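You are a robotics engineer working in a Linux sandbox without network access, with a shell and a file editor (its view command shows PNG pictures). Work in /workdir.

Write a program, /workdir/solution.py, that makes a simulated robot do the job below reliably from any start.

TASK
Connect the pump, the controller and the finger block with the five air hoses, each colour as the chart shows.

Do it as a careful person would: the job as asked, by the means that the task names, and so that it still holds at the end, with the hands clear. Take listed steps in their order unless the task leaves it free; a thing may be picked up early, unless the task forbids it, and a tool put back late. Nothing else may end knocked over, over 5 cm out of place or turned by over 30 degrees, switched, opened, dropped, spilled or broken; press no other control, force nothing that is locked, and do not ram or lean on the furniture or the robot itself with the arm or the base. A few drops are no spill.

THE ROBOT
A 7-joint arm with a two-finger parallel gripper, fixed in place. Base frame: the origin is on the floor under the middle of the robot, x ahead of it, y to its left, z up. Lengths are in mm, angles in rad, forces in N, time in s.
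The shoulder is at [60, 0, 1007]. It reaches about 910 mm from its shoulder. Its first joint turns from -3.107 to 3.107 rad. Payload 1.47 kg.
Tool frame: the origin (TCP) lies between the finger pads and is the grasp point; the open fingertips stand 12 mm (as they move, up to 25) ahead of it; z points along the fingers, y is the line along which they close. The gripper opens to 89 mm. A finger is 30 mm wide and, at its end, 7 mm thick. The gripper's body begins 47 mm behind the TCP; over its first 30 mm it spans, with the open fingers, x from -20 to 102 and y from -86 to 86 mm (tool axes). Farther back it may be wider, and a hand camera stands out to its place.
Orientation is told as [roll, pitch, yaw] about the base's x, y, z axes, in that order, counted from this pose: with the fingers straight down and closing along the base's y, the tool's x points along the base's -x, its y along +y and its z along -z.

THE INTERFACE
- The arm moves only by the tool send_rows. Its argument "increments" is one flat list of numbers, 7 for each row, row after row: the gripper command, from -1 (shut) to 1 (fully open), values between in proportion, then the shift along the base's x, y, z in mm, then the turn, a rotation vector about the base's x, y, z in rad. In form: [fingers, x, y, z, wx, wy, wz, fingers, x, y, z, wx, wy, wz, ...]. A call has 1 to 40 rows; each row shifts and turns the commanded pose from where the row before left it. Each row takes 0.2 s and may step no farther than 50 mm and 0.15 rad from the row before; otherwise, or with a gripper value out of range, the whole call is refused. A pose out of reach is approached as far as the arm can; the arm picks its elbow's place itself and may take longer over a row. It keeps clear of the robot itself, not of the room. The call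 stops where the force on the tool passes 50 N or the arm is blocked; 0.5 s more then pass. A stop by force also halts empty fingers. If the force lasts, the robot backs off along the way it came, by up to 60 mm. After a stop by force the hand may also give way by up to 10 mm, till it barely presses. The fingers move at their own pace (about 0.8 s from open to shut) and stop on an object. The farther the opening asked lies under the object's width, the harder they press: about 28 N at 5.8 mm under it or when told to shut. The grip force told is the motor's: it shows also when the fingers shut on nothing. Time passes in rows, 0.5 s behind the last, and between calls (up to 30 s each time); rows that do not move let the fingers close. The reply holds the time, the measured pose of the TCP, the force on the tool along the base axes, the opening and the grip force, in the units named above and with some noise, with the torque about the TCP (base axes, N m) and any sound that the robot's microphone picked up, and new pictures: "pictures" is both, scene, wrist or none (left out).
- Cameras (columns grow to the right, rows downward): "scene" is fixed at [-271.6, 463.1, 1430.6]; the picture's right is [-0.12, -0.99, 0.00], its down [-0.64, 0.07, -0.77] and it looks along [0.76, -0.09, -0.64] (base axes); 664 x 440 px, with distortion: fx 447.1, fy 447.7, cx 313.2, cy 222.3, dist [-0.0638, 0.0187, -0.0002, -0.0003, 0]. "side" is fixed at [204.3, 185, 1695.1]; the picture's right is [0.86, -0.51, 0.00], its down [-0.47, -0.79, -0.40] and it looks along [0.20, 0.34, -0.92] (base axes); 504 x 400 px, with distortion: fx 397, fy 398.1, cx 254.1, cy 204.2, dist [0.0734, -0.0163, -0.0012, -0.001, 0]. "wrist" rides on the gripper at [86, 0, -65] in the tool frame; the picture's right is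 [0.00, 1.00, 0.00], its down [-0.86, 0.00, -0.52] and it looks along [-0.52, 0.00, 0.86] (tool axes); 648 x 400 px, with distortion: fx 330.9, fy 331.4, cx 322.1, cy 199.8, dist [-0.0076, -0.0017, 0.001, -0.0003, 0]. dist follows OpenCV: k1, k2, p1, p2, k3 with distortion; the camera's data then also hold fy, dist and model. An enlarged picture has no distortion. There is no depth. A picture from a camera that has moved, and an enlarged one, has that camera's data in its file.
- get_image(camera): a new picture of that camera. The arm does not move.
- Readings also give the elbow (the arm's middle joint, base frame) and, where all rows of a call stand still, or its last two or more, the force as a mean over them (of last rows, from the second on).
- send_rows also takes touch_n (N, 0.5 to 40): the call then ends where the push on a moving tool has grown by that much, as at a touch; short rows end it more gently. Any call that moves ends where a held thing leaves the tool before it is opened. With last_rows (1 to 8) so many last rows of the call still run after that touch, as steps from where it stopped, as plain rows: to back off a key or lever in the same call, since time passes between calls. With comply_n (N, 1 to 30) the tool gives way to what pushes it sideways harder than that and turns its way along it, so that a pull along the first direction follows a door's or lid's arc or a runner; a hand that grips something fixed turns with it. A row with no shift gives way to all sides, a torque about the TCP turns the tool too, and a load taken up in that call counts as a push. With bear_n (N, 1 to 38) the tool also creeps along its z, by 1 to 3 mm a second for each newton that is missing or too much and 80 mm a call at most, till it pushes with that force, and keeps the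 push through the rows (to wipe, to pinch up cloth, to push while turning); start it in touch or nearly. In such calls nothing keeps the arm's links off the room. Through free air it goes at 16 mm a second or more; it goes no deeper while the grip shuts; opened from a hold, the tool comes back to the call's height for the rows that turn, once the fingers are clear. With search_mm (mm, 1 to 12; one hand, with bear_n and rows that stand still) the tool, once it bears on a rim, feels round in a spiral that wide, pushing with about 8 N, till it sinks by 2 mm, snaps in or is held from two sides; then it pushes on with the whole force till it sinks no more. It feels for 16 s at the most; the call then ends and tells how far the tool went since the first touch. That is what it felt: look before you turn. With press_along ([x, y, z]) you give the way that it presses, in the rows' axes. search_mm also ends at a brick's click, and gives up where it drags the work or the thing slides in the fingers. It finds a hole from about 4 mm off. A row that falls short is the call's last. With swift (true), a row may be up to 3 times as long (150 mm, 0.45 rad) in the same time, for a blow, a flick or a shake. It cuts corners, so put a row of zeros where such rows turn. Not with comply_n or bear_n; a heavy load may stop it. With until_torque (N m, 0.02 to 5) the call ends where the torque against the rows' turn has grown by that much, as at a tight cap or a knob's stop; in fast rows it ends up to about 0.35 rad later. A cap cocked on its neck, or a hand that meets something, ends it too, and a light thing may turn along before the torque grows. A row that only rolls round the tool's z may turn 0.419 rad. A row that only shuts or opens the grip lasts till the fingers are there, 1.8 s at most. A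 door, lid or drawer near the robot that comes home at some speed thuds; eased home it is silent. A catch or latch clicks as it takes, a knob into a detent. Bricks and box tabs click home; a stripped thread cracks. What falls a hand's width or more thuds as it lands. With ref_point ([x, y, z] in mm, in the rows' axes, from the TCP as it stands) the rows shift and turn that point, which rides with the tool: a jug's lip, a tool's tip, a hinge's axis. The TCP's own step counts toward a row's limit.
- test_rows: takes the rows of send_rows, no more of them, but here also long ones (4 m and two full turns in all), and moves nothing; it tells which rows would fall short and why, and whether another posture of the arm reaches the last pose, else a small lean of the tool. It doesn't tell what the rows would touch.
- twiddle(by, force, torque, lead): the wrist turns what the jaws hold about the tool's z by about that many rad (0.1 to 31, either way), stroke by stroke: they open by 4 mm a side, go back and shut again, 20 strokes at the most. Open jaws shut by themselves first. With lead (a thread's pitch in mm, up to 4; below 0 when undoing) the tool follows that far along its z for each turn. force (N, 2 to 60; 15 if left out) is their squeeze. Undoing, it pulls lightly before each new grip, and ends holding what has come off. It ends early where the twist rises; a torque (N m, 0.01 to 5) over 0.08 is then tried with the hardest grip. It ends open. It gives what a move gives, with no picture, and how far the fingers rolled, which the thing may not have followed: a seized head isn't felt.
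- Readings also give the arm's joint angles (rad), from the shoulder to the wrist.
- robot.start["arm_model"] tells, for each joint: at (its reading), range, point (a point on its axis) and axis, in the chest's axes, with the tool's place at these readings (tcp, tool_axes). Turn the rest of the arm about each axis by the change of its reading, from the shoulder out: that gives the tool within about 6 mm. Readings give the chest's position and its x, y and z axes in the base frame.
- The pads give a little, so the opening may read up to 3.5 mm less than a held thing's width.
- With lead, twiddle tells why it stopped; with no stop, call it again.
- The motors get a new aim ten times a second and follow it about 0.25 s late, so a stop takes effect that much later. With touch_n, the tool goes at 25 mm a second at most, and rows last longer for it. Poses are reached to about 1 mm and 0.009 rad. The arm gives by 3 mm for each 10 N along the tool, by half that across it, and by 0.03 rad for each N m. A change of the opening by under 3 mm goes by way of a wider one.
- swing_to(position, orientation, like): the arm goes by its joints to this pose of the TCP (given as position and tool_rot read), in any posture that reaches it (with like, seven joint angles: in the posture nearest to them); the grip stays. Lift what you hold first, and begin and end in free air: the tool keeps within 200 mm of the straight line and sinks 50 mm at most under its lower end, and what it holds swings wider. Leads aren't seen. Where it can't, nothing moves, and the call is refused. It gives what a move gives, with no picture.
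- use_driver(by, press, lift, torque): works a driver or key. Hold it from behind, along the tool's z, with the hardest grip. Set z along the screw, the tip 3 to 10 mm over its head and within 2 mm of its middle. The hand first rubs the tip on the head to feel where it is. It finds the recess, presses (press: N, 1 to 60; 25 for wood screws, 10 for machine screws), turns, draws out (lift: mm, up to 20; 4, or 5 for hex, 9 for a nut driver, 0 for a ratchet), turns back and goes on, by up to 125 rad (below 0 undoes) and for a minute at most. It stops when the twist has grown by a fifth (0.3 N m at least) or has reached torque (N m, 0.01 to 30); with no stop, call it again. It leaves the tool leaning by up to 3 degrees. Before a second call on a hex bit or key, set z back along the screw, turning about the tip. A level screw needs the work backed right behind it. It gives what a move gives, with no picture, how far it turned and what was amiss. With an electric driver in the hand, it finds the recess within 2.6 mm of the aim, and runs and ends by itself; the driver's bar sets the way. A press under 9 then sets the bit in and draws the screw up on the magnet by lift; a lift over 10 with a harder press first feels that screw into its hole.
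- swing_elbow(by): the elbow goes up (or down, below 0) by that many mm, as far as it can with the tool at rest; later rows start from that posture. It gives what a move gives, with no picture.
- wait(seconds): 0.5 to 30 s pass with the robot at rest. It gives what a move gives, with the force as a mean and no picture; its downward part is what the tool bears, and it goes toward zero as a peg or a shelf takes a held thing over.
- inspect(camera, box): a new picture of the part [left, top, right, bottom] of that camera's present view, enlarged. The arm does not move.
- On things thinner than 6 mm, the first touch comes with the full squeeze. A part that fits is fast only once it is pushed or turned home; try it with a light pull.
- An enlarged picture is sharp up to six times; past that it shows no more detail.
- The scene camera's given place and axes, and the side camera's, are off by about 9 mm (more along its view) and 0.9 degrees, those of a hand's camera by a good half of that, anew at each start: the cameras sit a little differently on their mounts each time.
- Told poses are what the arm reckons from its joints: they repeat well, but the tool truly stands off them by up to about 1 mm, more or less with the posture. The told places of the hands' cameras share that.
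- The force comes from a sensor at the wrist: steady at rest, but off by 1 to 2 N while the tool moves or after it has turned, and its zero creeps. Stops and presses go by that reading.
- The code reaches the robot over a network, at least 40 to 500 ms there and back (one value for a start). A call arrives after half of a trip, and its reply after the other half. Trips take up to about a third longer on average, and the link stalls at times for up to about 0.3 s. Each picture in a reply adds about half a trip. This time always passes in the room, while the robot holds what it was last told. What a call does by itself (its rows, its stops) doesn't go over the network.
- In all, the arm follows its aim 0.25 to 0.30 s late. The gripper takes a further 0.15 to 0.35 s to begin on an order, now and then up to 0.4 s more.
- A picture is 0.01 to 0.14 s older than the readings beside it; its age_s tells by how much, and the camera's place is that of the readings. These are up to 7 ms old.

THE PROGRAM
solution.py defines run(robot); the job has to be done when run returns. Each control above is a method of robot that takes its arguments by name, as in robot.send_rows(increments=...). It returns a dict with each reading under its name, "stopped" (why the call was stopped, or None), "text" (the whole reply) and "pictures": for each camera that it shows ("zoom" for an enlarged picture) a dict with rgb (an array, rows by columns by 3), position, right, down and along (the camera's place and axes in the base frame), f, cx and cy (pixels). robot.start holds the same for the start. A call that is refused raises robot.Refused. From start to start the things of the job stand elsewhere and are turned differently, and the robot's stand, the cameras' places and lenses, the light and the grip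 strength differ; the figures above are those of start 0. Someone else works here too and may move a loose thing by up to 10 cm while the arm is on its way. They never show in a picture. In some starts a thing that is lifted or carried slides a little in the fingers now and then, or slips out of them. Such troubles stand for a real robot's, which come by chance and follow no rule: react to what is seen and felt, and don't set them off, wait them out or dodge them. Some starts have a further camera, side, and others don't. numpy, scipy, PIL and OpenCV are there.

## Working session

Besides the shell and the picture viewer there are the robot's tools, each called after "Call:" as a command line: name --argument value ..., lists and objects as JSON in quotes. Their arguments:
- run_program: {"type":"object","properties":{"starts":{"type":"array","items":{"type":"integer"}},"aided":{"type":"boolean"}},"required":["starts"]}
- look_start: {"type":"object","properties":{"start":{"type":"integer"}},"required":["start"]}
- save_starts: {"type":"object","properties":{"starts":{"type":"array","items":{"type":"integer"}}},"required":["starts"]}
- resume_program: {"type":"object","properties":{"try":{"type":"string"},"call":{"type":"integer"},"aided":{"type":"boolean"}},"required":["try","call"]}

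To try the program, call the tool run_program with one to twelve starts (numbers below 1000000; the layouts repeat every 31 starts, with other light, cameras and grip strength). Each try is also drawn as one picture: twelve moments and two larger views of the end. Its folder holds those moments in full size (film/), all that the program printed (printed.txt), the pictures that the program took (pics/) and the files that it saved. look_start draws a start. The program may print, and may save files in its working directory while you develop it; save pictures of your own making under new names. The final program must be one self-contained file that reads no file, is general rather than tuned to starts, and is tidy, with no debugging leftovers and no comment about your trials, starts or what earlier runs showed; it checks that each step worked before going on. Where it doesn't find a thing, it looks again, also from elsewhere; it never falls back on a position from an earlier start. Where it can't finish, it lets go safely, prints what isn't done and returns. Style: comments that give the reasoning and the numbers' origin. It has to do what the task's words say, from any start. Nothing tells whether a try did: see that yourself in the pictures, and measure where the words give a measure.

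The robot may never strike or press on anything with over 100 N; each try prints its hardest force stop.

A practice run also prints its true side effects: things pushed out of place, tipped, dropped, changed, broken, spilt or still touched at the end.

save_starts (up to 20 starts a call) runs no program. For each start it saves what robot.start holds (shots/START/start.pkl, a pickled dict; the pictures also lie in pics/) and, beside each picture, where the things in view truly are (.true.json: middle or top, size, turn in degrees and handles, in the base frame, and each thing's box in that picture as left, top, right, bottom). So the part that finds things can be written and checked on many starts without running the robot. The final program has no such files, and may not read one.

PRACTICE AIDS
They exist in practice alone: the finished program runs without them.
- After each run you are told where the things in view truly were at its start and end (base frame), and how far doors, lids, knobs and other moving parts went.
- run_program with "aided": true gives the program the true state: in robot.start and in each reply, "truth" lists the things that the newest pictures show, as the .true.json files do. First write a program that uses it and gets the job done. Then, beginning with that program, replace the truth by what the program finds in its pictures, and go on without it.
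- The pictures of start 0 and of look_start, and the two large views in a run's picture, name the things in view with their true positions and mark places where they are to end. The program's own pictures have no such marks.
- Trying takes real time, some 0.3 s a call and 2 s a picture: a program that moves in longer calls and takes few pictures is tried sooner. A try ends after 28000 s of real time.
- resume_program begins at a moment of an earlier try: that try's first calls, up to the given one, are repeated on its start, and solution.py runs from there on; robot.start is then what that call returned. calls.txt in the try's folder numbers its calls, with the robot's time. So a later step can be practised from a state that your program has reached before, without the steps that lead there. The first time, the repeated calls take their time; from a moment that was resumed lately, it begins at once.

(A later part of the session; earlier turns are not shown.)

```bash
cd /workdir; wc -l dev/src/*; cat dev/src/g_job.py
```

```text
  280 dev/src/a_base.py
   93 dev/src/b_ports.py
   56 dev/src/c_chart.py
  200 dev/src/d_plugs.py
  275 dev/src/e_grasp.py
   66 dev/src/f_hand.py
  360 dev/src/g_job.py
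   53 dev/src/y_dev.py
 1383 total


# ---------------------------------------------------------------- the job

CARRY_H = 80.0     # a carried plug's axis: the fingertips then pass 20 mm over the seated plugs
AWKWARD = 1.0      # a grasp that costs more has a hose in its way
STAND_OFF = 22.0   # a nozzle this far from its port leaves the port's ring in full view


class Job:
    def __init__(self, robot):
        self.arm = Arm(robot)
        self.bench = None
        self.chart = None
        self.clicked = set()    # ports whose plugs clicked in and stood a pull
        self.failed = []        # grasps that did not work

    # -------- moving and looking in the bench frame

    def in_base(self, place, axes):
        return self.bench.to_base(place), self.bench.axes @ axes

    def tool(self):
        """The tool's measured place and axes in the bench frame."""
        return self.bench.from_base(self.arm.place), self.bench.axes.T @ self.arm.axes

    def move(self, place, axes, via=(), **options):
        return self.arm.move(*self.in_base(place, axes), via=[self.in_base(*pose) for pose in via], **options)

    def shift(self, by, **options):
        return self.arm.move(self.arm.aim + self.bench.axes @ np.asarray(by, float), **options)

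    def look_down(self, u, f, height=290.0, **options):
        """A picture of the bench round (u, f), with the hand turned as its last joint allows."""
        arm, target = self.arm, self.bench.to_base([u, f, 0])
        poses = [arm.camera_pose(target + height * (UP - 0.36 * heading_vector(self.bench.heading + turn)),
                                 self.bench.heading + turn, 0.2) for turn in (0, -0.2, 0.2, -0.4, 0.4, -0.6, 0.6)]
        easy = [pose for pose in poses if arm.kinematics.reaches(pose, arm.joints)]
        if easy:
            arm.move(*easy[0], rest=1, picture=True, **options)
        else:
            arm.travel(poses[0], rest=1, picture=True, **options)
        return Sight(arm.view(), self.bench)

    # -------- finding the boxes and reading the chart

    def find_bench(self):
        """Sweep the hand camera over the bench till the row of ports shows, then measure it from five sides."""
        arm = self.arm
        for reach, azimuth in itertools.product((310, 220, 400), np.radians([45, 5, 25, 65, 85, -20, -45])):
            eye = arm.kinematics.points[0] + reach * heading_vector(azimuth) + 80 * UP
            arm.travel(arm.camera_pose(eye, azimuth - 0.15, -0.1), opening=FULL_OPEN, rest=1, picture=True)
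            rough = find_row(arm.view())
            if rough is None:
                continue
            sightings = []
            # Turning the hand between the pictures tells the camera's seat apart from the ports' places.
            for eye, yaw, pitch, roll in (((100, -230, 230), 0.0, -0.3, 0.0), ((60, -170, 200), -0.55, 0.0, 0.0),
                                          ((250, -190, 220), -0.15, 0.0, 0.3), ((400, -170, 200), -0.35, -0.05, 0.0),
                                          ((300, -220, 200), -0.45, -0.45, 0.0)):
                arm.travel(arm.camera_pose(rough.to_base(eye), rough.heading + yaw, pitch, roll), rest=2, picture=True)
                view = arm.view()
                sightings.append((view, match_rings(view, find_rings(view), rough.ports(), 25)))
            if sum(len(pairs) >= 3 for _, pairs in sightings) >= 4:
                bench, mount_error, miss = adjust(rough, sightings)
                if miss < 0.6:    # pixels
                    self.bench, arm.mount_error = bench, mount_error
                    return
        raise GiveUp("the row of ports was not found")

    def find_chart(self):
        """The chart stands behind the controller."""
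        for u, f, height, pitch in ((290, -230, 330, -0.9), (230, -230, 330, -0.95), (350, -200, 300, -1.0),
                                    (290, -150, 340, -0.8), (150, -230, 330, -0.9)):
            self.arm.travel(self.arm.camera_pose(self.bench.to_base([u, f, height]), self.bench.heading - 0.1, pitch),
                            rest=1, picture=True)
            self.chart = read_chart(self.arm.view())
            if self.chart:
                return
        raise GiveUp("the chart could not be read")

    def survey(self, again=0):
        """Look along the whole row; when looking again, from other places. Gives the scene and the filled ports."""
        stops = np.linspace(-10, 490, 4) if not again else np.linspace(-120, 540, 6) + 25 * (again % 3 - 1)
        if self.tool()[0][0] > stops.mean():
            stops = stops[::-1]
        sights = [self.look_down(u, (-100, -150, -70)[again % 3], opening=FULL_OPEN) for u in stops]
        depths = {port: depth_in_port(sights, self.chart[port], port) for port in range(10)}
        depths = {port: depth for port, depth in depths.items() if depth is not None}
        return Scene(sights, self.chart, depths), depths

    # -------- gripping and letting go

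    def port_pose(self, port, depth):
        """The tool's pose for a plug held as planned, with its nozzle so deep in a port."""
        lying = Grasp(np.array([PORT_U[port], depth - NOZZLE[1], BARREL[2]]), plug_axes(0.0), LEAN, GRIP_AT, 0, 22)
        return lying.place + (PORT_H - BARREL[2]) * UP, lying.axes

    def hover(self, grasp, onward):
        """Go over a grasp, in a posture that also reaches the onward poses. Gives the view from there, or None."""
        over = np.r_[grasp.place[:2], 100.0]
        high = over + 100 * UP    # a change of posture swings the hand about
        if not self.arm.prepare([self.in_base(*pose) for pose in ((high, grasp.axes), (grasp.place, grasp.axes), *onward)]):
            log("no posture")
            return None
        if not self.move(over, grasp.axes, via=[(over + 40 * UP, grasp.axes)], opening=grasp.opening, rest=2, picture=True):
            log("hover not reached")
            return None
        return Sight(self.arm.view(), self.bench)

    def grip(self, grasp, width):
        """Go down from over a grasp and shut the fingers. True if they hold a thing of this width."""
        if not self.move(grasp.place + 10 * UP, grasp.axes, step=5, touch_n=8):
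            log("blocked on the way down", self.tool()[0].round(1))
            return False
        # Feel for the bench: that sets the fingertips' height better than the pictures do.
        touched = not self.move(grasp.place - 3.5 * (grasp.tip_height < 2) * UP, grasp.axes, step=1.2, touch_n=3)
        short = self.tool()[0][2] - grasp.place[2]
        log("down: touched", touched, "short %.1f bite %.1f" % (short, grasp.bite), (self.tool()[0] - grasp.place).round(1))
        if touched and short > max(grasp.bite - 1.5, 1.5):    # they stand on something
            return False
        if touched:
            self.shift(0.8 * UP)
        self.arm.move(opening=0, rest=2)
        log("width", self.arm.width)
        return abs(self.arm.width - width + 0.3) < 1.3

    def pick(self, plug, grasp, onward):
        """Grip a plug by its barrel, if it still lies where it was seen."""
        sight = self.hover(grasp, onward)
        if sight:
            seen = fit_plug(plug, [sight], [sight.layers(plug.colour)], height_known=True)
            log("hover", (seen.middle - plug.middle).round(1), round(seen.heading - plug.heading, 2), "score %.2f %.2f" % (plug.score, seen.score))
            if (seen.score > 0.15 and np.linalg.norm(seen.middle - plug.middle) < 5
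                    and abs(wrap(seen.heading - plug.heading)) < 0.15 and self.grip(grasp, 2 * BARREL[2])):
                return True
        self.failed.append(grasp)
        self.withdraw(grasp.opening)
        return False

    def carry(self, place, axes):
        """Lift the held plug over the others, turn it clear of the boxes, and take it to a pose."""
        here, here_axes = self.tool()
        height = self.port_pose(0, 0)[0][2] + CARRY_H - PORT_H
        clear = np.array([here[0], min(here[1], -55), height])
        over = np.r_[place[:2], height], axes
        return self.move(place, axes, via=[(np.r_[here[:2], height], here_axes), (clear, axes), over, over], step=25, rest=3)

    def lay_down(self, spot):
        """Lay the held plug on the bench."""
        pose = Grasp(spot.middle, spot.axes, LEAN, GRIP_AT, 0, 22)
        if self.carry(pose.place + 45 * UP, pose.axes):
            self.move(pose.place + 1.5 * UP, pose.axes, step=3, touch_n=3)
        self.withdraw(22)

    def withdraw(self, opening):
        """Open a little, and rise straight up till the fingertips are over everything."""
        if self.arm.opening != opening:
            self.arm.move(opening=opening, rest=1)
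        self.shift(max(125 - self.tool()[0][2], 0) * UP, step=20)

    def holding(self):
        return abs(self.arm.width - 2 * BARREL[2]) < 2

    # -------- plugging in

    def settle(self, place, axes):
        """Go to a pose, and take out what the joints' friction leaves of the way across the port."""
        self.move(place, axes, rest=2)
        for _ in range(2):
            miss = (place - self.tool()[0]) * [1, 0, 1]
            if np.linalg.norm(miss) < 0.5:
                break
            self.shift(0.8 * miss, rest=2)

    def depth(self, tip):
        """How deep a point of the tool's frame stands in the boxes."""
        place, axes = self.tool()
        return (place + axes @ tip)[1]

    def push_home(self, tip):
        """Push the held plug on till it clicks and bottoms, then try it with a light pull."""
        arm = self.arm
        arm.heard = ""
        for force in (13, 18, 24):    # the catch takes about 10 N, and the arm gives 0.4 mm for each N
            self.shift([0, SEATED_DEPTH + 1 + 0.4 * force - self.depth(tip), 0], step=1.5, touch_n=force)
            log("push: depth %.1f" % self.depth(tip), (self.bench.axes.T @ arm.force).round(1), arm.heard.split(), bool(arm.reply["stopped"]))
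            if "snap" in arm.heard or not self.holding():
                break
        home = self.depth(tip)
        if not self.holding() or ("snap" not in arm.heard and home < SEATED_DEPTH - 1.5):
            return False
        # Friction alone holds a plug against 4 N, so without a click the pull has to be firmer.
        place, axes = self.tool()
        self.move(place - [0, 2.0 if "snap" in arm.heard else 4.5, 0], axes, step=1.2, rest=3)
        log("pull %.1f N, back %.1f" % (arm.force @ self.bench.axes[:, 1], home - self.depth(tip)))
        fast = home - self.depth(tip) < 1.5
        self.move(*self.tool())
        return fast

    def plug_in(self, port, held, held_axes):
        """Put the held plug into a port. held and held_axes are its expected pose in the tool frame."""
        # After a miss, aim a little aside; the height is what the picture tells least well.
        for aside in ((0, 0, 0), (0, 0, 1.5), (0, 0, -1.5), (1.3, 0, 0), (-1.3, 0, 0)):
            if not self.holding():
                return False
            place, axes = self.tool()
            view = self.arm.zoom(self.bench.to_base(place + axes @ held + [0, 4, 3]), 3.2)
            view = view.seen_from(self.bench.origin, self.bench.axes)
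            middle, plug, match = find_held_plug(view, place + axes @ held, axes @ held_axes)
            mouth, port_match = find_port(view, port)
            log("held", (plug.T @ (middle - place - axes @ held)).round(2), (plug.T @ turn_between(axes @ held_axes, plug)).round(3),
                "%.2f" % match, "port", (mouth - [PORT_U[port], 0, PORT_H]).round(2), "%.2f" % port_match)
            keep("zoom", view=view, held=place + axes @ held, axes=axes @ held_axes, port=port, tool=(place, axes))
            held, held_axes = axes.T @ (middle - place), axes.T @ plug
            tip = held + NOZZLE[1] * held_axes[:, 0]
            level = np.arcsin(-held_axes[2, 0])    # the lean at which the plug is level
            upright = plug_axes(0.0) @ tool_axes(0, np.clip(level, MOST_LEAN, LEAST_LEAN), 0)
            fingers_short = (upright @ (tip - [-15, 0, FINGER_REACH]))[1] - SEATED_DEPTH
            if match < 0.45 or fingers_short < 0.5 or not MOST_LEAN - 0.05 < level < LEAST_LEAN + 0.08:
                log("slid", level, fingers_short)
                return False    # it has slid too far in the fingers
            if port_match < 0.5:
                mouth = np.array([PORT_U[port], 0, PORT_H])
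            goal = mouth + aside - upright @ tip
            self.settle(goal - [0, 3.5, 0], upright)
            off = (self.tool()[0] + self.tool()[1] @ tip - mouth).round(1)
            self.shift([0, 9, 0], step=0.9, touch_n=5)
            log("aligned", off, "level %.2f" % level, "touch", (self.tool()[0] + self.tool()[1] @ tip - mouth).round(1), (self.bench.axes.T @ self.arm.force).round(1))
            if self.depth(tip) > 1.5 and self.push_home(tip):
                return True
            if not self.move(goal - [0, STAND_OFF, 0], upright, step=4, touch_n=15):
                return False    # it sticks in the port, where the next survey finds it
            self.arm.move(rest=2)
        return False

    # -------- the steps to choose from

    def connect(self, scene, plug, grasp, port):
        """Pick a plug up and put it into a port."""
        log("== %s %.0f -> %s" % (COLOURS[plug.colour], plug.middle[0], PORT_NAMES[port]))
        before_port = self.port_pose(port, -STAND_OFF)
        if not self.pick(plug, grasp, [before_port, self.port_pose(port, SEATED_DEPTH)]):
            return
        place, axes = self.tool()
        held = axes.T @ (plug.middle - place) * [1, 0, 1]
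        if self.carry(*before_port) and self.plug_in(port, held, tool_axes(0, LEAN, 0).T):
            self.clicked.add(port)
        elif self.holding() and self.depth(held) < -NOZZLE[1] - 5:
            return self.lay_down(parking_place(scene, plug, self.chart, self.clicked))
        self.withdraw(22)

    def press_in(self, port, depth):
        """Grip a plug that sits in its port but has not been heard to click, and push it home."""
        log("== press in", PORT_NAMES[port], depth)
        depth = min(depth, SEATED_DEPTH)
        grasp = Grasp(np.array([PORT_U[port], depth - NOZZLE[1], PORT_H]), plug_axes(0.0), LEAN, GRIP_AT - 2, 0, 22)
        if self.hover(grasp, []) and self.grip(grasp, 2 * BARREL[2]):
            if self.push_home(grasp.axes.T @ (grasp.target + [0, NOZZLE[1], 0] - grasp.place)):
                self.clicked.add(port)
        self.withdraw(22)

    def park(self, scene, plug, grasp, coming):
        """Move a plug to where it will be easier to get at."""
        spot = parking_place(scene, plug, self.chart, coming)
        log("== park %s %.0f ->" % (COLOURS[plug.colour], plug.middle[0]), spot.middle.round())
        pose = Grasp(spot.middle, spot.axes, LEAN, GRIP_AT, 0, 22)
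        if self.pick(plug, grasp, [(pose.place, pose.axes)]):
            self.lay_down(spot)

    def drag(self, plug, grasp, shift):
        """Draw a plug clear by its hose."""
        log("== drag %s %.0f by" % (COLOURS[plug.colour], plug.middle[0]), shift.round(), "at", grasp.target.round())
        sight = self.hover(grasp, [(grasp.place + shift, grasp.axes)])
        stretch = grasp.target + np.outer(np.linspace(-8, 8, 5), grasp.axes[:, 0] * [1, 1, 0])
        if (sight and sight.view.sample(sight.colours, stretch)[:, plug.colour].mean() > 0.3
                and self.grip(grasp, 2 * HOSE_RADIUS)):
            self.shift((DRAG_LIFT - grasp.tip_height) * UP, step=8)
            self.shift(shift, step=5, touch_n=6)
            self.shift((5 - DRAG_LIFT) * UP, step=3, touch_n=3)
        else:
            self.failed.append(grasp)
        self.withdraw(13)

    def act(self, scene):
        """Do the one thing that brings the job on best. False if there is nothing to try."""
        grasps = {plug: barrel_grasp(scene, plug, self.failed) for plug in scene.loose}
        costs = {plug: grasp.cost if grasp else np.inf for plug, grasp in grasps.items()}
        log(" ".join("%s%.0f,%.0f:%.2f" % (COLOURS[p.colour][0], *p.middle[:2], g) for p, g in costs.items()))
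        keep("scene", scene=scene, grasps=list(grasps.values()))

        def drag_any(plugs, coming):
            drags = [(best_drag(scene, plug, self.chart, coming, self.failed), plug) for plug in plugs]
            drags = [(*drag, plug) for drag, plug in drags if drag]
            if drags:
                _, grasp, shift, plug = min(drags, key=lambda drag: drag[0])
                self.drag(plug, grasp, shift)
            return bool(drags)

        # Free the plugs that no other step would free, before more hoses come to lie over them.
        stuck = [plug for plug in scene.loose if costs[plug] > AWKWARD
                 and (costs[plug] == np.inf or any(covering(plug, port) > 0.3 for port in self.clicked))
                 and not any(crowds(other, plug) and costs[other] <= AWKWARD for other in scene.loose)]
        if drag_any(stuck, self.clicked):
            return True
        _, plug, port = plan_order(scene.loose, self.chart, self.clicked, [min(cost, 5) for cost in costs.values()])
        if costs[plug] > AWKWARD and drag_any([plug], self.clicked):
            return True
        if not grasps[plug]:
            return False
        coming = self.clicked | {port}
        for other in scene.loose:
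            if other is not plug and covering(other, port) > 0.6:
                if costs[other] <= AWKWARD:
                    self.park(scene, other, grasps[other], coming)
                    return True
                if not crowds(plug, other) and drag_any([other], coming):
                    return True
        poses = [self.in_base(*pose) for pose in ((grasps[plug].place, grasps[plug].axes), self.port_pose(port, 0))]
        if self.arm.kinematics.posture(poses, self.arm.joints) is None:    # turn it first, and grip it anew
            self.park(scene, plug, grasps[plug], self.clicked)
        else:
            self.connect(scene, plug, grasps[plug], port)
        return True

    def work(self):
        if self.bench is None:
            self.find_bench()
            self.find_chart()
        keep("cal", bench=self.bench, mount=self.arm.mount_error, chart=self.chart)
        again = 0
        for _ in range(60):
            scene, depths = self.survey(again)
            log("in ports", " ".join("%s:%.1f" % (PORT_NAMES[p], d) for p, d in depths.items()))
            if len(scene.loose) + len(depths) == 10:
                self.clicked &= set(depths)
                again = 0
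            else:
                again += 1
                log("missing plugs")
                if again == 1:
                    continue
            unsure = [port for port in depths if port not in self.clicked]
            if unsure:
                self.press_in(unsure[0], depths[unsure[0]])
            elif len(depths) == 10:
                return
            elif not (scene.loose and self.act(scene)):
                again += 1
                if again > 5:
                    raise GiveUp("no plug that is left can be found and gripped")
        raise GiveUp("too many steps failed")


def run(robot):
    job = Job(robot)
    try:
        job.work()
    except GiveUp as reason:
        print("Not done:", reason)
```

```bash
cd /workdir; cat dev/src/e_grasp.py
```

```text
# ---------------------------------------------------------------- room for the fingers

REGION = (-180.0, 620.0, -300.0, 0.0)    # u and f, from and to: where plugs can lie
CELL = 1.5
LEVELS = np.array([2.5, 6, 10, 14, 19, 25, 32, 39, 46])    # heights at which hoses are looked for
FINGER_REACH = 23.6    # fingertips ahead of the TCP when nearly shut, by touching the bench
# The hand leans back, or its body would meet the soft fingers that stand on the finger block.
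LEAN, LEAST_LEAN, MOST_LEAN = -0.21, -0.15, -0.42
GRIP_AT = -12.0        # TCP along the plug: the pads then stop 4 mm short of the box
DRAG_LIFT = 16.0       # a hose is drawn this high, so that the fingertips pass over lying plugs


@functools.lru_cache(maxsize=None)
def hand_points(opening):
    """Points on the undersides of the gripper, in the tool frame: fingertips, the gap between them, the rest."""
    def block(xs, ys, zs):
        return [(x, side * y, z) for x in xs for y in ys for z in zs for side in (-1, 1)]

    inner = opening / 2
    tips = block(np.linspace(-15, 15, 11), inner + np.linspace(0, 7, 4), [FINGER_REACH])
    gap = block(np.linspace(-12, 15, 10), np.arange(1, inner, 2), [FINGER_REACH])
    rest = block([-15, 15], [inner, inner + 7], np.linspace(15, -16, 5))
    rest += block(np.linspace(-8, 8, 5), [inner + 10, inner + 13], [15, 0, -16])
    for z in np.linspace(-20, -47, 8):    # the linkage flares out
        rest += block(np.linspace(-18, 18, 5), [0, np.interp(-z, [18, 47], [inner + 13, 58])], [z])
    rest += block(np.linspace(-20, 102, 14), [0, 12, 25, 40], [-47])
    rest += block([-20, 0, 20], [66], [-70]) + block([-58], [0, 30], [-83, -118])
    return np.array(tips), np.array(gap), np.array(rest)


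def map_values(values, points):
    """Values of a map over the bench (its last two axes) at these points."""
    column = np.clip(np.rint((points[..., 0] - REGION[0]) / CELL).astype(int), 0, values.shape[-1] - 1)
    row = np.clip(np.rint((points[..., 1] - REGION[2]) / CELL).astype(int), 0, values.shape[-2] - 1)
    return values[..., row, column]


class Scene:
    """The loose plugs, and where hoses run, from several pictures."""

    def __init__(self, sights, chart, seated):
        self.sights = sights
        self.seated = [Plug.seated(chart[port], port) for port in seated]
        self.loose = []
        for colour in (0, 2, 3, WHITE, YELLOW):    # the harder ones last, when more is explained
            count = 2 - sum(plug.colour == colour for plug in self.seated)
            self.loose += find_plugs(sights, colour, count, self.seated + self.loose, REGION)

        # A hose can only be where all pictures that see the place show its colour.
        u, f = np.meshgrid(np.arange(*REGION[:2], CELL), np.arange(REGION[2], 90, CELL))
        self.cells = np.dstack([u, f, np.zeros_like(u)])
        self.hoses = np.zeros((len(COLOURS), len(LEVELS), *u.shape), np.float32)
        images = []
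        for sight in sights:
            counts = sight.layers(0, self.seated + self.loose)[..., 2:]
            images.append(np.dstack([(1 - sight.colours) * counts, counts]))
        front = f[:, 0] < -2
        for level, height in enumerate(LEVELS):
            seen = np.array([sight.view.sample(image, self.cells[front] + height * UP)
                             for sight, image in zip(sights, images)])
            enough = seen[..., -1].sum(0) > (1.5 if level else 0.5)    # one picture tells no height
            self.hoses[:, level, front] = np.moveaxis(1 - seen[..., :-1].max(0), -1, 0) * enough

    def trace_hose(self, plug):
        """Points 6 mm apart along the hose that leaves a plug, as far as it can be followed (up to 150 mm)."""
        shown = gaussian_filter(self.hoses[plug.colour], (0, 0.8, 0.8))
        paths = plug.along([[COLLAR[0]]])
        headings, scores = np.array([plug.heading - np.pi / 2]), np.zeros(1)
        levels = np.abs(LEVELS - plug.middle[2]).argmin(keepdims=True)
        turns, climbs = (grid.ravel() for grid in np.meshgrid(np.linspace(-0.3, 0.3, 7), [-1, 0, 1]))
        for _ in range(25):    # a beam search, which bridges the gaps where other hoses cross
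            headings = np.add.outer(headings, turns).ravel()
            levels = np.clip(np.add.outer(levels, climbs).ravel(), 0, len(LEVELS) - 1)
            paths = np.repeat(paths, len(turns), axis=0)
            ends = np.c_[paths[:, -1, :2] + 6 * np.c_[np.cos(headings), np.sin(headings)], LEVELS[levels]]
            scores = np.add.outer(scores, -3 * turns ** 2 - 0.15 * np.abs(climbs)).ravel()
            scores += map_values(shown, ends)[levels, np.arange(len(ends))] - 0.03 * levels
            order = np.argsort(-scores)
            _, firsts = np.unique(np.c_[ends[:, :2] // CELL, levels][order], axis=0, return_index=True)
            kept = order[np.sort(firsts)[:60]]
            paths = np.concatenate([paths, ends[:, None]], axis=1)[kept]
            headings, levels, scores = headings[kept], levels[kept], scores[kept]
        followed = np.cumsum(map_values(shown, paths[0]).max(0) - 0.35)
        return paths[0, :followed.argmax() + 1]


class Room:
    """Heights of what stands in the hand's way, but for one plug and for a stretch of its hose."""

    def __init__(self, scene, but=None, but_hose=None):
        u, f = scene.cells[..., 0], scene.cells[..., 1]
        self.solid = []
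        for margin in (1.0, 3.5):
            top = np.where((f > -margin) & (u > -50) & (u < PORT_U[-1] + 50), BOX_H + margin, -99.0)
            top[(f > 25 - margin) & (np.abs(u - PORT_U[8]) < 65)] = 190    # the soft fingers
            for plug in scene.seated + scene.loose:
                if plug is not but:
                    near = (np.abs(u - plug.middle[0]) < 30) & (np.abs(f - plug.middle[1]) < 30)
                    covered = plug.distance(scene.cells[near] + plug.middle[2] * UP) < margin
                    top[near] = np.maximum(top[near], np.where(covered, plug.middle[2] + BARREL[2], -99.0))
            self.solid.append(top)
        filled = scene.hoses > 0.6
        if but_hose is not None:
            colour, path = but_hose
            own = cv2.polylines(np.zeros(u.shape, np.uint8), [((path[:, :2] - REGION[::2]) / CELL).round().astype(np.int32)],
                                False, 1, round(11 / CELL))
            filled[colour, :, own > 0] = False
        self.hose_top = (filled.any(0) * (LEVELS + HOSE_RADIUS)[:, None, None]).max(0)

    def cost(self, place, axes, opening):
        """How awkward it is to come down to a pose: 0 if all is clear, about 1 with a hose in the way."""
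        tips, gap, rest = (place + points @ axes.T for points in hand_points(opening))
        points = np.r_[tips, gap, rest]
        if (map_values(self.solid[0], points) > points[:, 2]).any():
            return np.inf
        between = map_values(self.hose_top, gap) - gap[:, 2].min()
        return (0.1 * np.sqrt((map_values(self.solid[1], points) > points[:, 2]).sum())
                + 3.0 * np.mean(map_values(self.hose_top, tips) > tips[:, 2])
                + 1.0 * np.mean(map_values(self.hose_top, rest) > rest[:, 2])
                + 1.5 * np.mean(between > 0) + 4.0 * np.mean(between > 12))


class Grasp:
    """A pose of the tool in the bench frame, for gripping a thing whose middle is at target."""

    def __init__(self, target, frame, lean, along, side, opening):
        self.target, self.opening, self.cost = target, opening, 0.0
        self.axes = frame @ tool_axes(0, lean, 0)
        # The fingertips go 7 mm under the thing's middle, or to 1 mm over the bench.
        self.tip_height = max(1.0, target[2] - 7)
        place = target + frame @ [along, side, 0]
        lowest = (place + hand_points(opening)[0] @ self.axes.T)[:, 2].min()
        self.place = place + frame[:, 2] * (self.tip_height - lowest) / frame[2, 2]
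        self.bite = (target - self.place - self.axes @ [15, 0, FINGER_REACH]) @ frame[:, 2]

    def shunned(self, failed):
        return sum(0.6 * np.exp(-np.linalg.norm(self.place - other.place) / 5) for other in failed)


def barrel_grasp(scene, plug, failed=()):
    """The grasp on a plug's barrel that keeps best clear of everything else, or None."""
    room, best = Room(scene, plug), None
    for opening, side, twist, roll in itertools.product((26, 22, 18, 34), (0, -2, 2, -4, 4),
                                                        (0, -0.12, 0.12, -0.3, 0.3), (0, -0.15, 0.15)):
        # The closing fingers turn the plug into line, if they get down on both sides of it.
        slack = opening / 2 - abs(side) - BARREL[2] - 15 * abs(np.sin(twist))
        if slack < 2:
            continue
        grasp = Grasp(plug.middle, plug_axes(plug.heading + twist, 0.0, roll), LEAN, GRIP_AT, side, opening)
        grasp.cost = (room.cost(grasp.place, grasp.axes, opening) + grasp.shunned(failed)
                      + 0.5 * abs(twist) + abs(roll) + 0.02 * abs(side) + 0.15 / slack + 0.003 * opening)
        if grasp.bite > 2.5 and grasp.cost < (best.cost if best else np.inf):
            best = grasp
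    return best


def hose_grasps(scene, plug, path, failed=()):
    """Grasps on the hose behind a plug, each with the length of hose and plug that hangs from it."""
    room, found = Room(scene, None, (plug.colour, path)), []
    for i in range(3, len(path) - 2):
        stretch = path[i - 2:i + 3]
        ahead = stretch[0] - stretch[-1]
        frame = plug_axes(np.arctan2(-ahead[0], ahead[1]))
        middle = np.r_[stretch[:, :2].mean(0), stretch[:, 2].min()]
        choices = []
        for opening, side in ((18, 0), (18, -3), (18, 3), (13, 0)):
            grasp = Grasp(middle, frame, -0.06, -1.5, side, opening)
            grasp.cost = (2 * room.cost(grasp.place, grasp.axes, opening) + grasp.shunned(failed)
                          + 0.02 * abs(side) + 0.5 / opening + 0.004 * 6 * i)
            choices.append(grasp)
        found.append((min(choices, key=lambda grasp: grasp.cost), 6.0 * i - COLLAR[0]))
    return sorted((choice for choice in found if choice[0].cost < np.inf), key=lambda choice: choice[0].cost)


# ---------------------------------------------------------------- the order of the work

def covering(plug, port, drift=0.0):
    """From 0 to 1: how badly a plug in this port would be in the way of gripping a loose plug.

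    The hand needs 24 mm beside a seated plug, and is at ease with 38. The loose one may yet drift.
    """
    lane = plug.along([-15, 10])[:, 0]
    low, high = lane.min() + min(drift, 0), lane.max() + max(drift, 0)
    return float(np.clip((38 - max(low - PORT_U[port], PORT_U[port] - high)) / 16, 0, 1)) ** 2


def crowds(other, plug):
    """Whether another plug lies where a finger has to go."""
    return other is not plug and other.distance(plug.along(np.linspace(-19, 8, 7))).min() < 17


def plan_order(loose, chart, seated, first_cost):
    """The plug and port to do next, such that seated plugs come to cover the fewest loose ones.

    A search over all orders, and over both ways round for each hose.
    """
    ports = [port for port in range(10) if port not in seated]
    crowding = [[crowds(other, plug) for other in loose] for plug in loose]
    partners = [[j for j, other in enumerate(loose) if other.colour == plug.colour and j != i] for i, plug in enumerate(loose)]

    @functools.lru_cache(maxsize=None)
    def cover(i, port, partner_port):
        # A loose plug follows about a fifth of the way that its hose's other end is carried.
        way = 0 if partner_port is None else PORT_U[partner_port] - loose[partners[i][0]].middle[0]
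        return covering(loose[i], port, 0.2 * way)

    @functools.lru_cache(maxsize=None)
    def rest(left, filled):
        best = (np.inf if left else 0.0, None, None)
        for i in left:
            plug = loose[i]
            own = next((port for port in filled if chart[port] == plug.colour), None)
            if filled:
                trouble = max(cover(i, port, own) for port in (*filled, *seated)) + 0.7 * any(crowding[i][j] for j in left)
            else:
                trouble = first_cost[i]
            for port in ports:
                if chart[port] == plug.colour and port not in filled:
                    # A long carry swings the hose about, the more so while its other end is loose.
                    weight = 0.35 if any(j in left for j in partners[i]) else 0.05
                    cost = trouble + weight * ((PORT_U[port] - plug.middle[0]) / 200) ** 2
                    cost += rest(left - {i}, filled | {port})[0]
                    best = min(best, (cost, i, port), key=lambda choice: choice[0])
        return best

    cost, i, port = rest(frozenset(range(len(loose))), frozenset())
    return cost, loose[i], port


def lying_cost(scene, room, plug, moved, chart, coming):
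    """How bad a place it is for a plug to be moved to. coming are the ports that are, or are about to be, filled."""
    grasp = Grasp(moved.middle, moved.axes, LEAN, GRIP_AT, 0, 26)
    others = [other for other in scene.loose if other is not plug]
    if moved.along(NOZZLE[1])[1] > -12 or not (-110 < moved.middle[0] < PORT_U[-1] + 55 and moved.middle[1] > -220):
        return np.inf
    return (min(room.cost(grasp.place, grasp.axes, 26), 2.0)
            + 1.5 * any(crowds(moved, other) or crowds(other, moved) for other in others)
            + 3.0 * max((covering(moved, port) for port in coming), default=0)
            + 0.4 * max(covering(moved, port) for port in range(10) if chart[port] != plug.colour)
            + 0.3 * moved.heading ** 2 + 0.003 * np.linalg.norm(moved.middle - plug.middle))


def parking_place(scene, plug, chart, coming):
    """Where best to lay a plug that is gripped by its barrel."""
    room = Room(scene, plug, (plug.colour, scene.trace_hose(plug)))
    places = [Plug(plug.colour, [u, f, BARREL[2]]) for u in np.arange(-100, 545, 5)
              for f in np.clip(plug.middle[1] + np.array([0, -25, -50, 25]), -150, -45) if abs(u - plug.middle[0]) < 200]
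    return min(places, key=lambda moved: lying_cost(scene, room, plug, moved, chart, coming))


def best_drag(scene, plug, chart, coming, failed):
    """The cost, the grasp on its hose and the shift of the hand that best draw a plug clear, or None.

    The hose is limp, so the plug trails after the hand like a cart.
    """
    path = scene.trace_hose(plug)
    room = Room(scene, plug, (plug.colour, path))
    best = None
    for grasp, length in hose_grasps(scene, plug, path, failed)[:5]:
        back = np.arctan2(*(grasp.target - plug.middle)[1::-1])
        for turn, distance in itertools.product(np.radians([0, -25, 25, -50, 50, -75, 75]), (45, 65, 90, 120)):
            shift = distance * heading_vector(back + turn)
            middle = plug.middle[:2]
            for share in np.linspace(0.1, 1, 10):
                hand = (grasp.target + share * shift)[:2]
                middle = hand + unit(middle - hand) * min(length, np.linalg.norm(middle - hand))
            moved = Plug(plug.colour, [*middle, BARREL[2]], np.arctan2(hand[0] - middle[0], middle[1] - hand[1]))
            way = [room.cost(grasp.place + share * shift + DRAG_LIFT * UP, grasp.axes, 6) for share in (0.25, 0.5, 0.75, 1)]
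            cost = (grasp.cost + lying_cost(scene, room, plug, moved, chart, coming) + max(way)
                    + min(room.cost(grasp.place + shift + 4 * UP, grasp.axes, 13), 2.0))
            if cost < (best[0] if best else np.inf) and hand[1] > REGION[2]:
                best = cost, grasp, shift
    return best
```

View /workdir/runs/010_start58/scenes.png

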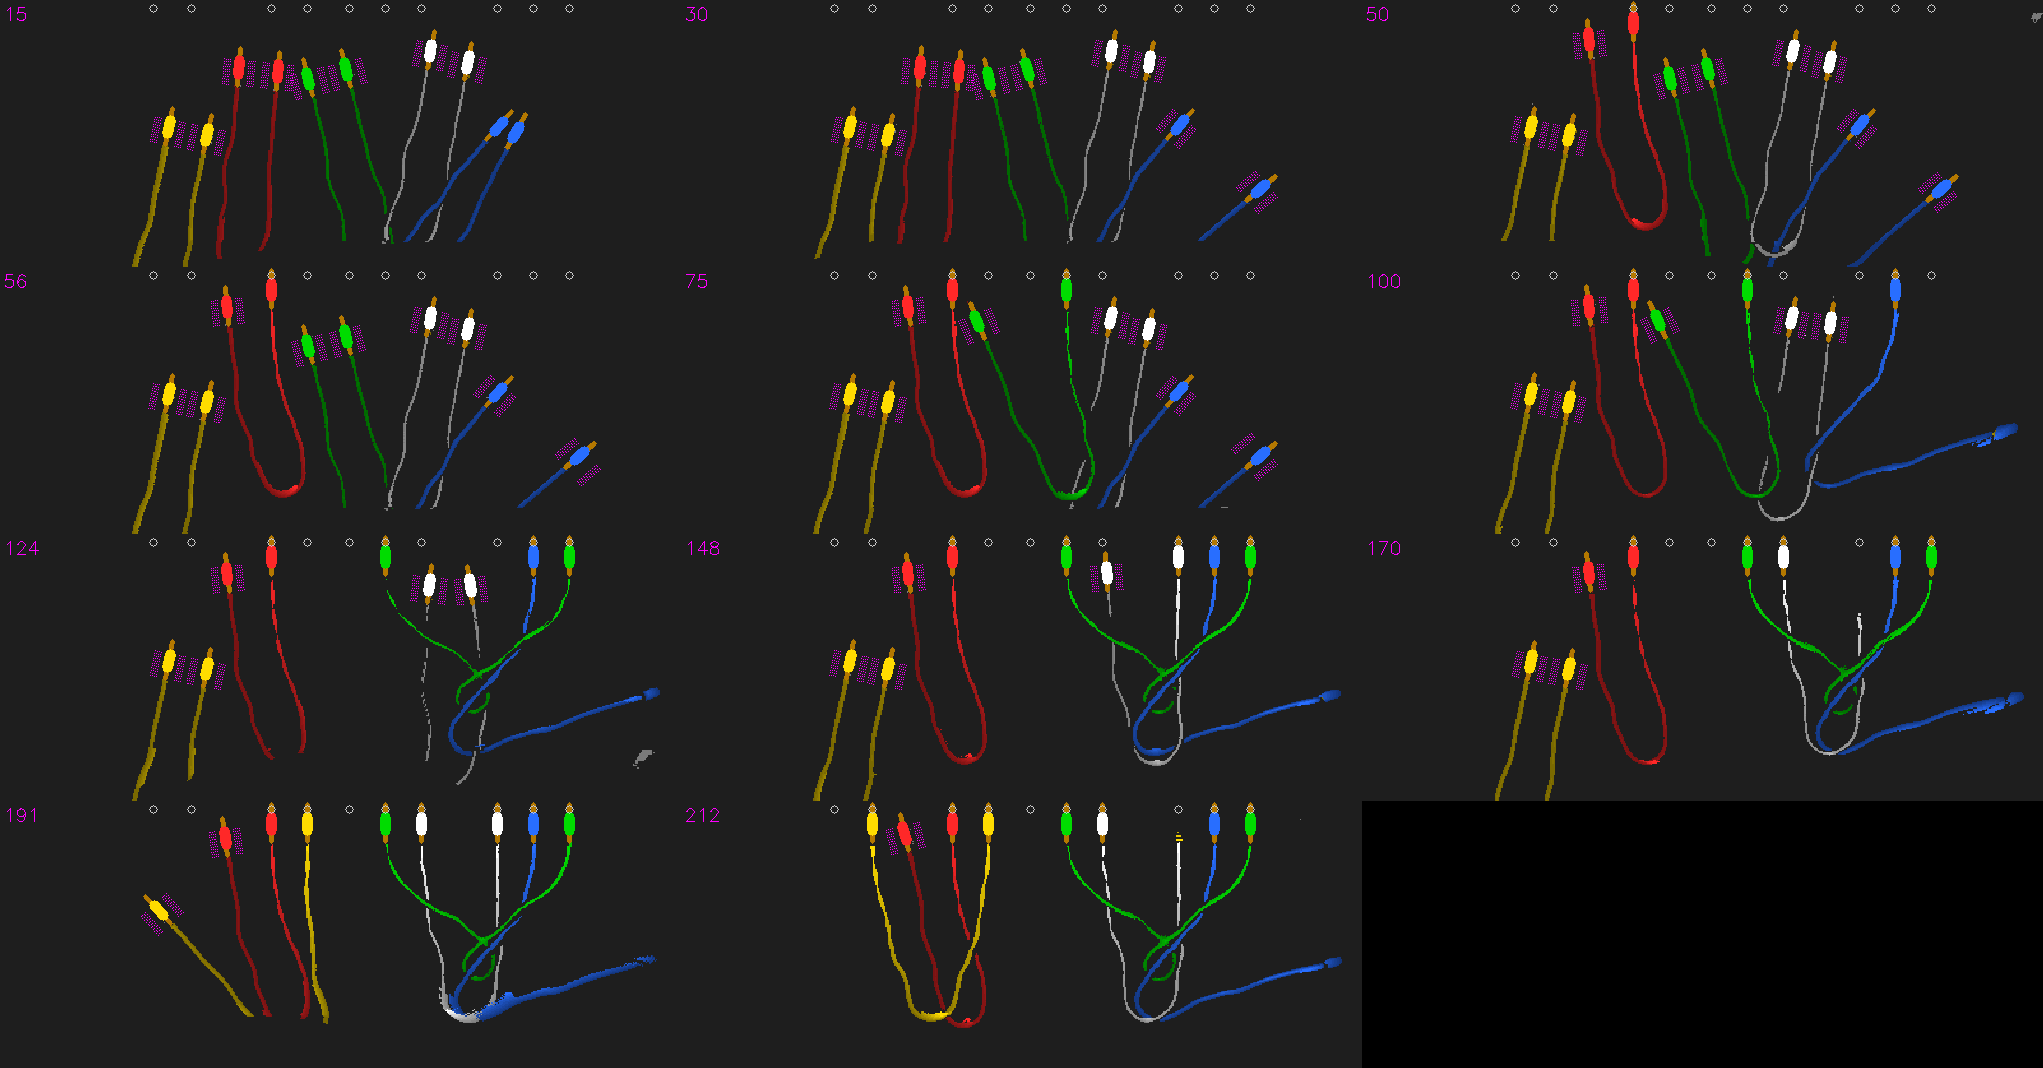

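View /workdir/runs/010_start58/film.png

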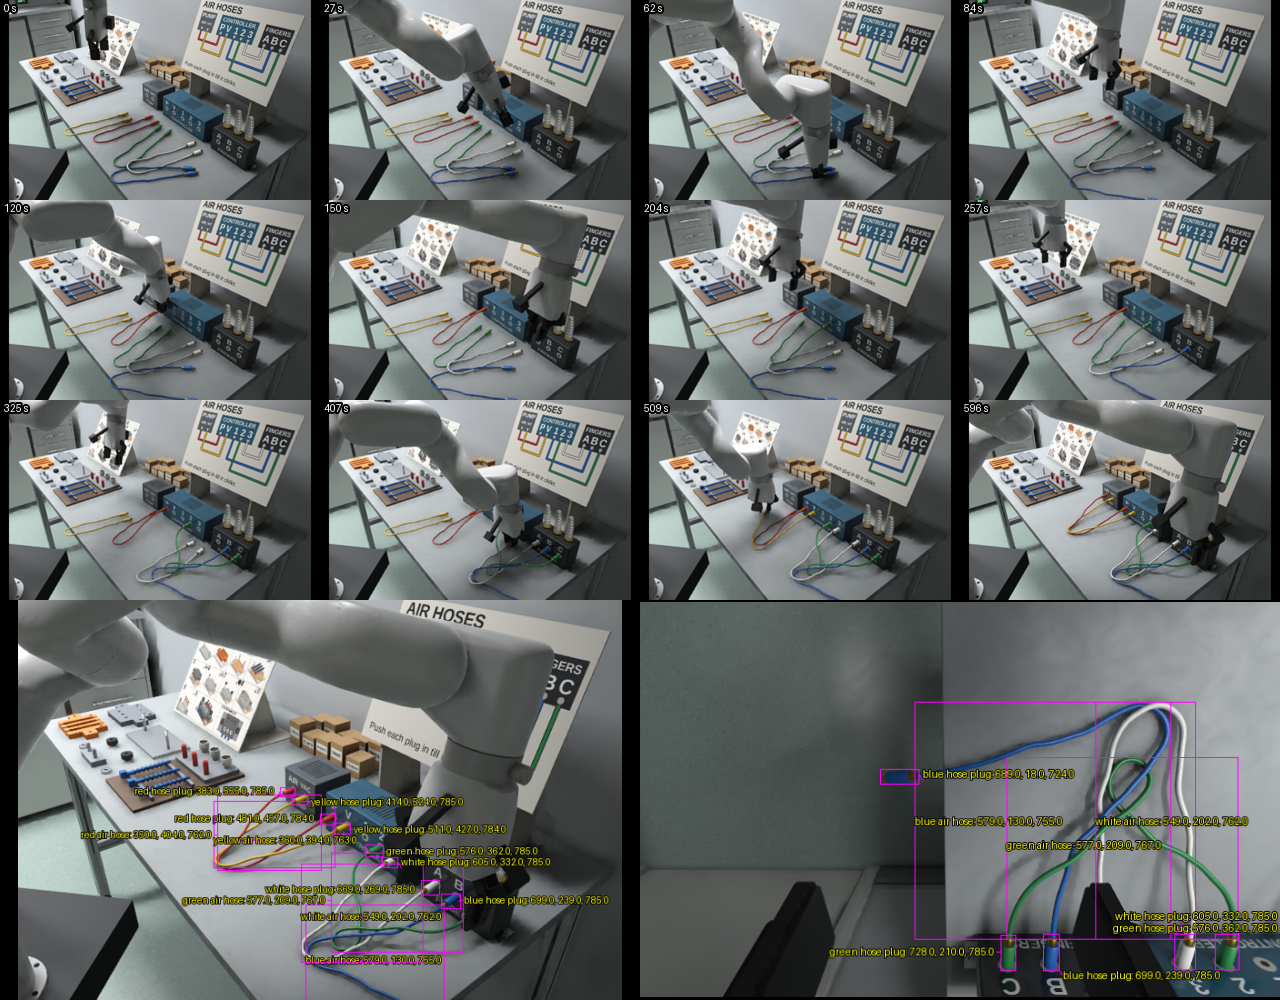

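```bash
cd /workdir; cat dev/src/a_base.py
```

```text
import collections
import functools
import itertools

import cv2
import numpy as np
from scipy.ndimage import gaussian_filter
from scipy.optimize import least_squares
from scipy.signal import find_peaks
from scipy.spatial.transform import Rotation

UP = np.array([0.0, 0.0, 1.0])

# The three boxes are screwed down side by side, with their ports in one row.
# Distances along the row, from the pump's AIR port, triangulated from pictures.
PORT_NAMES = ["AIR", "VAC", "P", "V", "1", "2", "3", "A", "B", "C"]
PORT_U = np.array([0.0, 44, 139, 181, 231, 273, 315, 405, 447, 489])
PORT_H = 45.0          # height of the ports over the bench
BOX_H = 90.0           # height of the boxes
FULL_OPEN = 88.8


class GiveUp(Exception):
    """The job cannot go on."""


# ---------------------------------------------------------------- geometry

def unit(v):
    return v / np.linalg.norm(v, axis=-1, keepdims=True)


def heading_vector(heading, rise=0.0):
    return np.array([np.cos(heading) * np.cos(rise), np.sin(heading) * np.cos(rise), np.sin(rise)])


def wrap(angle):
    return (angle + np.pi) % (2 * np.pi) - np.pi


def tool_axes(roll, pitch, yaw):
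    return Rotation.from_euler("xyz", [roll, pitch, yaw]).as_matrix() @ np.diag([-1.0, 1, -1])


def turn_between(start, end):
    return Rotation.from_matrix(end @ start.T).as_rotvec()


class View:
    """A picture with its camera's place and axes (columns: right, down, along)."""

    def __init__(self, picture):
        self.rgb = np.asarray(picture["rgb"])
        self.place = np.array(picture["position"], float)
        told = np.array([picture[k] for k in ("right", "down", "along")], float).T
        self.axes = Rotation.from_matrix(told).as_matrix()
        self.focal = np.array([picture["f"], picture.get("fy", picture["f"])], float)
        self.centre = np.array([picture["cx"], picture["cy"]], float)
        self.dist = np.array(picture.get("dist", np.zeros(5)), float)

    def changed(self, place, axes):
        view = View.__new__(View)
        view.__dict__.update(self.__dict__, place=place, axes=axes)
        return view

    def remounted(self, error):
        """Correct for the camera's seat on its mount: a shift and a turn in its own axes."""
        return self.changed(self.place + self.axes @ error[:3],
                            self.axes @ Rotation.from_rotvec(error[3:]).as_matrix())

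    def seen_from(self, origin, axes):
        """The same view, told in another frame."""
        return self.changed(axes.T @ (self.place - origin), axes.T @ self.axes)

    def project(self, points):
        local = (np.asarray(points) - self.place) @ self.axes
        depth = np.maximum(local[..., 2], 1.0)
        x, y = np.clip(local[..., 0] / depth, -2, 2), np.clip(local[..., 1] / depth, -2, 2)
        k1, k2, p1, p2, k3 = self.dist
        r2 = x * x + y * y
        radial = 1 + r2 * (k1 + r2 * (k2 + r2 * k3))
        bent = np.stack([x * radial + 2 * p1 * x * y + p2 * (r2 + 2 * x * x),
                         y * radial + 2 * p2 * x * y + p1 * (r2 + 2 * y * y)], -1)
        return bent * self.focal + self.centre

    def shows(self, points):
        pixels = self.project(points)
        return ((pixels >= 0) & (pixels <= np.array(self.rgb.shape[1::-1]) - 1)).all(-1)

    def rays(self, pixels):
        matrix = np.array([[self.focal[0], 0, self.centre[0]], [0, self.focal[1], self.centre[1]], [0, 0, 1]])
        flat = cv2.undistortPoints(np.array(pixels, float).reshape(-1, 1, 2), matrix, self.dist)[:, 0]
        return unit(np.c_[flat, np.ones(len(flat))] @ self.axes.T)

    def on_level(self, pixels, height):
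        rays = self.rays(pixels)
        return self.place + rays * (height - self.place[2]) / np.minimum(rays[:, 2:], -1e-3)

    def sample(self, image, points, outside=0.0):
        """Values of an image of this view's size where the points show."""
        pixels = self.project(points).astype(np.float32)
        shape = pixels.shape[:-1]
        flat = pixels.reshape(-1, 2)
        width = 1024    # remap takes fewer than 32768 rows and columns
        padded = np.resize(flat, (-(-len(flat) // width) * width, 2)).reshape(-1, width, 2)
        values = cv2.remap(image, padded, None, cv2.INTER_LINEAR,
                           borderMode=cv2.BORDER_CONSTANT, borderValue=[outside] * 4)
        return values.reshape(-1, *image.shape[2:])[:len(flat)].reshape(*shape, *image.shape[2:])


# ---------------------------------------------------------------- the arm

class Kinematics:
    """The arm's joints, to choose postures that keep clear of the joint limits."""

    def __init__(self, start):
        model = start["arm_model"]
        chest, self.chest_axes = np.array(start["chest position"]), np.array(start["chest axes"]).T
        self.at, self.range = np.array(model["at"]), np.array(model["range"])
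        self.points = chest + np.array(model["point"]) @ self.chest_axes.T
        self.axes = unit(np.array(model["axis"]) @ self.chest_axes.T)
        self.tcp, self.tool = np.array(start["position"]), tool_axes(*start["tool_rot"])

    def forward(self, joints):
        """The tool's place and axes, and the Jacobian (decimetres and radians)."""
        turn, shift, points, axes = np.eye(3), np.zeros(3), [], []
        for point, axis, step in zip(self.points, self.axes,
                                     Rotation.from_rotvec(self.axes * (joints - self.at)[:, None]).as_matrix()):
            points.append(turn @ point + shift)
            axes.append(turn @ axis)
            shift, turn = shift + turn @ (point - step @ point), turn @ step
        tcp = turn @ self.tcp + shift
        return tcp, turn @ self.tool, np.c_[np.cross(axes, tcp - np.array(points)) / 100, axes].T

    def solve(self, place, axes, joints):
        """Joint angles for a pose, with the third joint (the elbow's swing) kept as it is."""
        joints, free = np.array(joints, float), [0, 1, 3, 4, 5, 6]
        for _ in range(40):
            tcp, tool, jacobian = self.forward(joints)
            error = np.r_[(place - tcp) / 100, turn_between(tool, axes)]
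            if np.linalg.norm(error) < 2e-3:
                return joints
            j = jacobian[:, free]
            step = np.linalg.solve(j.T @ j + 1e-3 * np.eye(6), j.T @ error)
            joints[free] += step / max(1, np.abs(step).max() / 0.4)
        return None

    def room(self, joints):
        return np.minimum(joints - self.range[:, 0], self.range[:, 1] - joints).min()

    def reaches(self, pose, now):
        """Whether the arm gets to a pose with the elbow and the last joint's end as they are now."""
        joints = self.solve(*pose, now)
        return joints is not None and self.room(joints) > 0.08

    def postures(self, pose, end):
        """Joint angles that reach a pose with the last joint near one end, from the mildest elbow swing on."""
        offset = pose[0] - self.points[0]
        joints = np.array([np.arctan2(offset[1], offset[0]), 0.5, 0, 1.9, 0, 0.7, end * np.pi])
        found = []
        for swing in np.arange(0, 1.5, 0.1):
            solved = self.solve(*pose, np.r_[joints[:2], -end * swing, joints[3:]])
            if solved is not None:
                joints = solved
                if self.room(joints) > 0.06:
                    found.append(joints)
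        return found

    def posture(self, poses, now):
        """Joint angles at the first pose from which all the poses are reached, or None.

        With the camera on the robot's side of the hand, the last joint works near
        one of its ends (+-175 degrees), and it cannot change ends with a hose in
        the hand. Swinging the elbow aside wins up to 45 degrees, so take the end
        that needs the milder swing.
        """
        best, best_cost = None, np.inf
        for end in (-1, 1):
            choices = [self.postures(pose, end) for pose in poses]
            if all(choices):
                swing = max(abs(found[0][2]) for found in choices)
                cost = swing + 0.7 * (end * now[6] < 0)
                if cost < best_cost:
                    best, best_cost = min(choices[0], key=lambda joints: abs(abs(joints[2]) - swing - 0.1)), cost
        return best


class Arm:
    """Moves to absolute poses in the base frame and keeps the last readings."""

    def __init__(self, robot):
        self.robot = robot
        self.kinematics = Kinematics(robot.start)
        self.opening = FULL_OPEN
        self.heard = ""
        self.read(robot.start)
        self.aim, self.aim_axes = self.place, self.axes
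        hand = View(robot.start["pictures"]["wrist"])
        self.camera = hand.seen_from(self.place, self.axes)    # as told, in the tool frame
        self.mount_error = np.zeros(6)

    def read(self, reply):
        self.reply = reply
        self.place, self.axes = np.array(reply["position"], float), tool_axes(*reply["tool_rot"])
        self.joints = np.array(reply["joint angles"], float)
        self.force = np.array(reply.get("mean force", reply["force"]), float)
        self.width = reply["width"]
        self.heard += " " + str(reply.get("heard", ""))

    def move(self, place=None, axes=None, opening=None, step=45.0, rest=0, via=(), picture=False, **options):
        """Go in straight lines through the poses in via to a pose. True if the arm got there."""
        if opening is not None:
            self.opening = opening
        grip = float(np.clip(2 * self.opening / FULL_OPEN - 1, -1, 1))
        goal = (self.aim if place is None else np.array(place, float), self.aim_axes if axes is None else axes)
        rows, start = [], self.aim
        for place, axes in (*via, goal):
            change = np.r_[place - self.aim, turn_between(self.aim_axes, axes)]
            count = int(max(np.linalg.norm(change[:3]) / step, np.linalg.norm(change[3:]) / 0.14)) + 1
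            rows += [[grip, *(change / count).tolist()]] * count
            self.aim, self.aim_axes = place, axes
        rows += [[grip] + [0.0] * 6] * rest
        for first in range(0, len(rows), 40):
            shown = "wrist" if picture and first + 40 >= len(rows) else "none"
            self.read(self.robot.send_rows(increments=sum(rows[first:first + 40], []), pictures=shown, **options))
            if self.reply["stopped"]:
                break
        if self.reply["stopped"] and "touch_n" in options and not via:
            # After a touch the robot's aim stays on the line, as far along as the tool got.
            line = unit(self.aim - start)
            self.aim = start + line * (line @ (self.place - start))
        strayed = (np.linalg.norm(self.place - self.aim) > (10 if "touch_n" in options else 4)
                   or np.linalg.norm(turn_between(self.axes, self.aim_axes)) > 0.06)
        if strayed or (self.reply["stopped"] and "touch_n" not in options):
            self.aim, self.aim_axes = self.place, self.axes
        return not (self.reply["stopped"] or strayed)

    def swing(self, place, axes, joints):
        """Go by the joints to a pose in a given posture. False if the robot refuses."""
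        angles = Rotation.from_matrix(axes @ np.diag([-1.0, 1, -1])).as_euler("xyz")
        try:
            self.read(self.robot.swing_to(position=[float(x) for x in place], orientation=angles.tolist(),
                                          like=joints.tolist()))
        except self.robot.Refused:
            return False
        self.aim, self.aim_axes = (self.place, self.axes) if self.reply["stopped"] else (np.array(place), axes)
        return not self.reply["stopped"]

    def prepare(self, poses):
        """Take a posture that reaches all these poses, by a swing to the first if need be. False if there is none."""
        if all(self.kinematics.reaches(pose, self.joints) for pose in poses) and abs(self.joints[2]) < 1.5:
            return True
        joints = self.kinematics.posture(poses, self.joints)
        return joints is not None and self.swing(*poses[0], joints)

    def travel(self, pose, **options):
        """Go through free air to a pose."""
        self.prepare([pose])
        return self.move(*pose, **options)

    def view(self):
        """The hand camera's picture of the last reply, or a new one."""
        pictures = self.reply.get("pictures") or {}
        if "wrist" not in pictures:
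            pictures = self.robot.get_image(camera="wrist")["pictures"]
        return View(pictures["wrist"]).remounted(self.mount_error)

    def zoom(self, point, times):
        """An enlarged picture of the hand camera around a point in the base frame."""
        camera = self.camera.remounted(self.mount_error)
        size = np.array(camera.rgb.shape[1::-1])
        half = size / times / 2
        middle = np.clip(camera.project(self.axes.T @ (point - self.place)), half, size - half)
        box = [int(round(x)) for x in (*(middle - half), *(middle + half))]
        return View(self.robot.inspect(camera="wrist", box=box)["pictures"]["zoom"]).remounted(self.mount_error)

    def camera_pose(self, eye, yaw, pitch, roll=0.0):
        """The tool's pose that puts the hand camera at eye."""
        axes = tool_axes(roll, pitch, yaw)
        return eye - axes @ self.camera.place, axes
```

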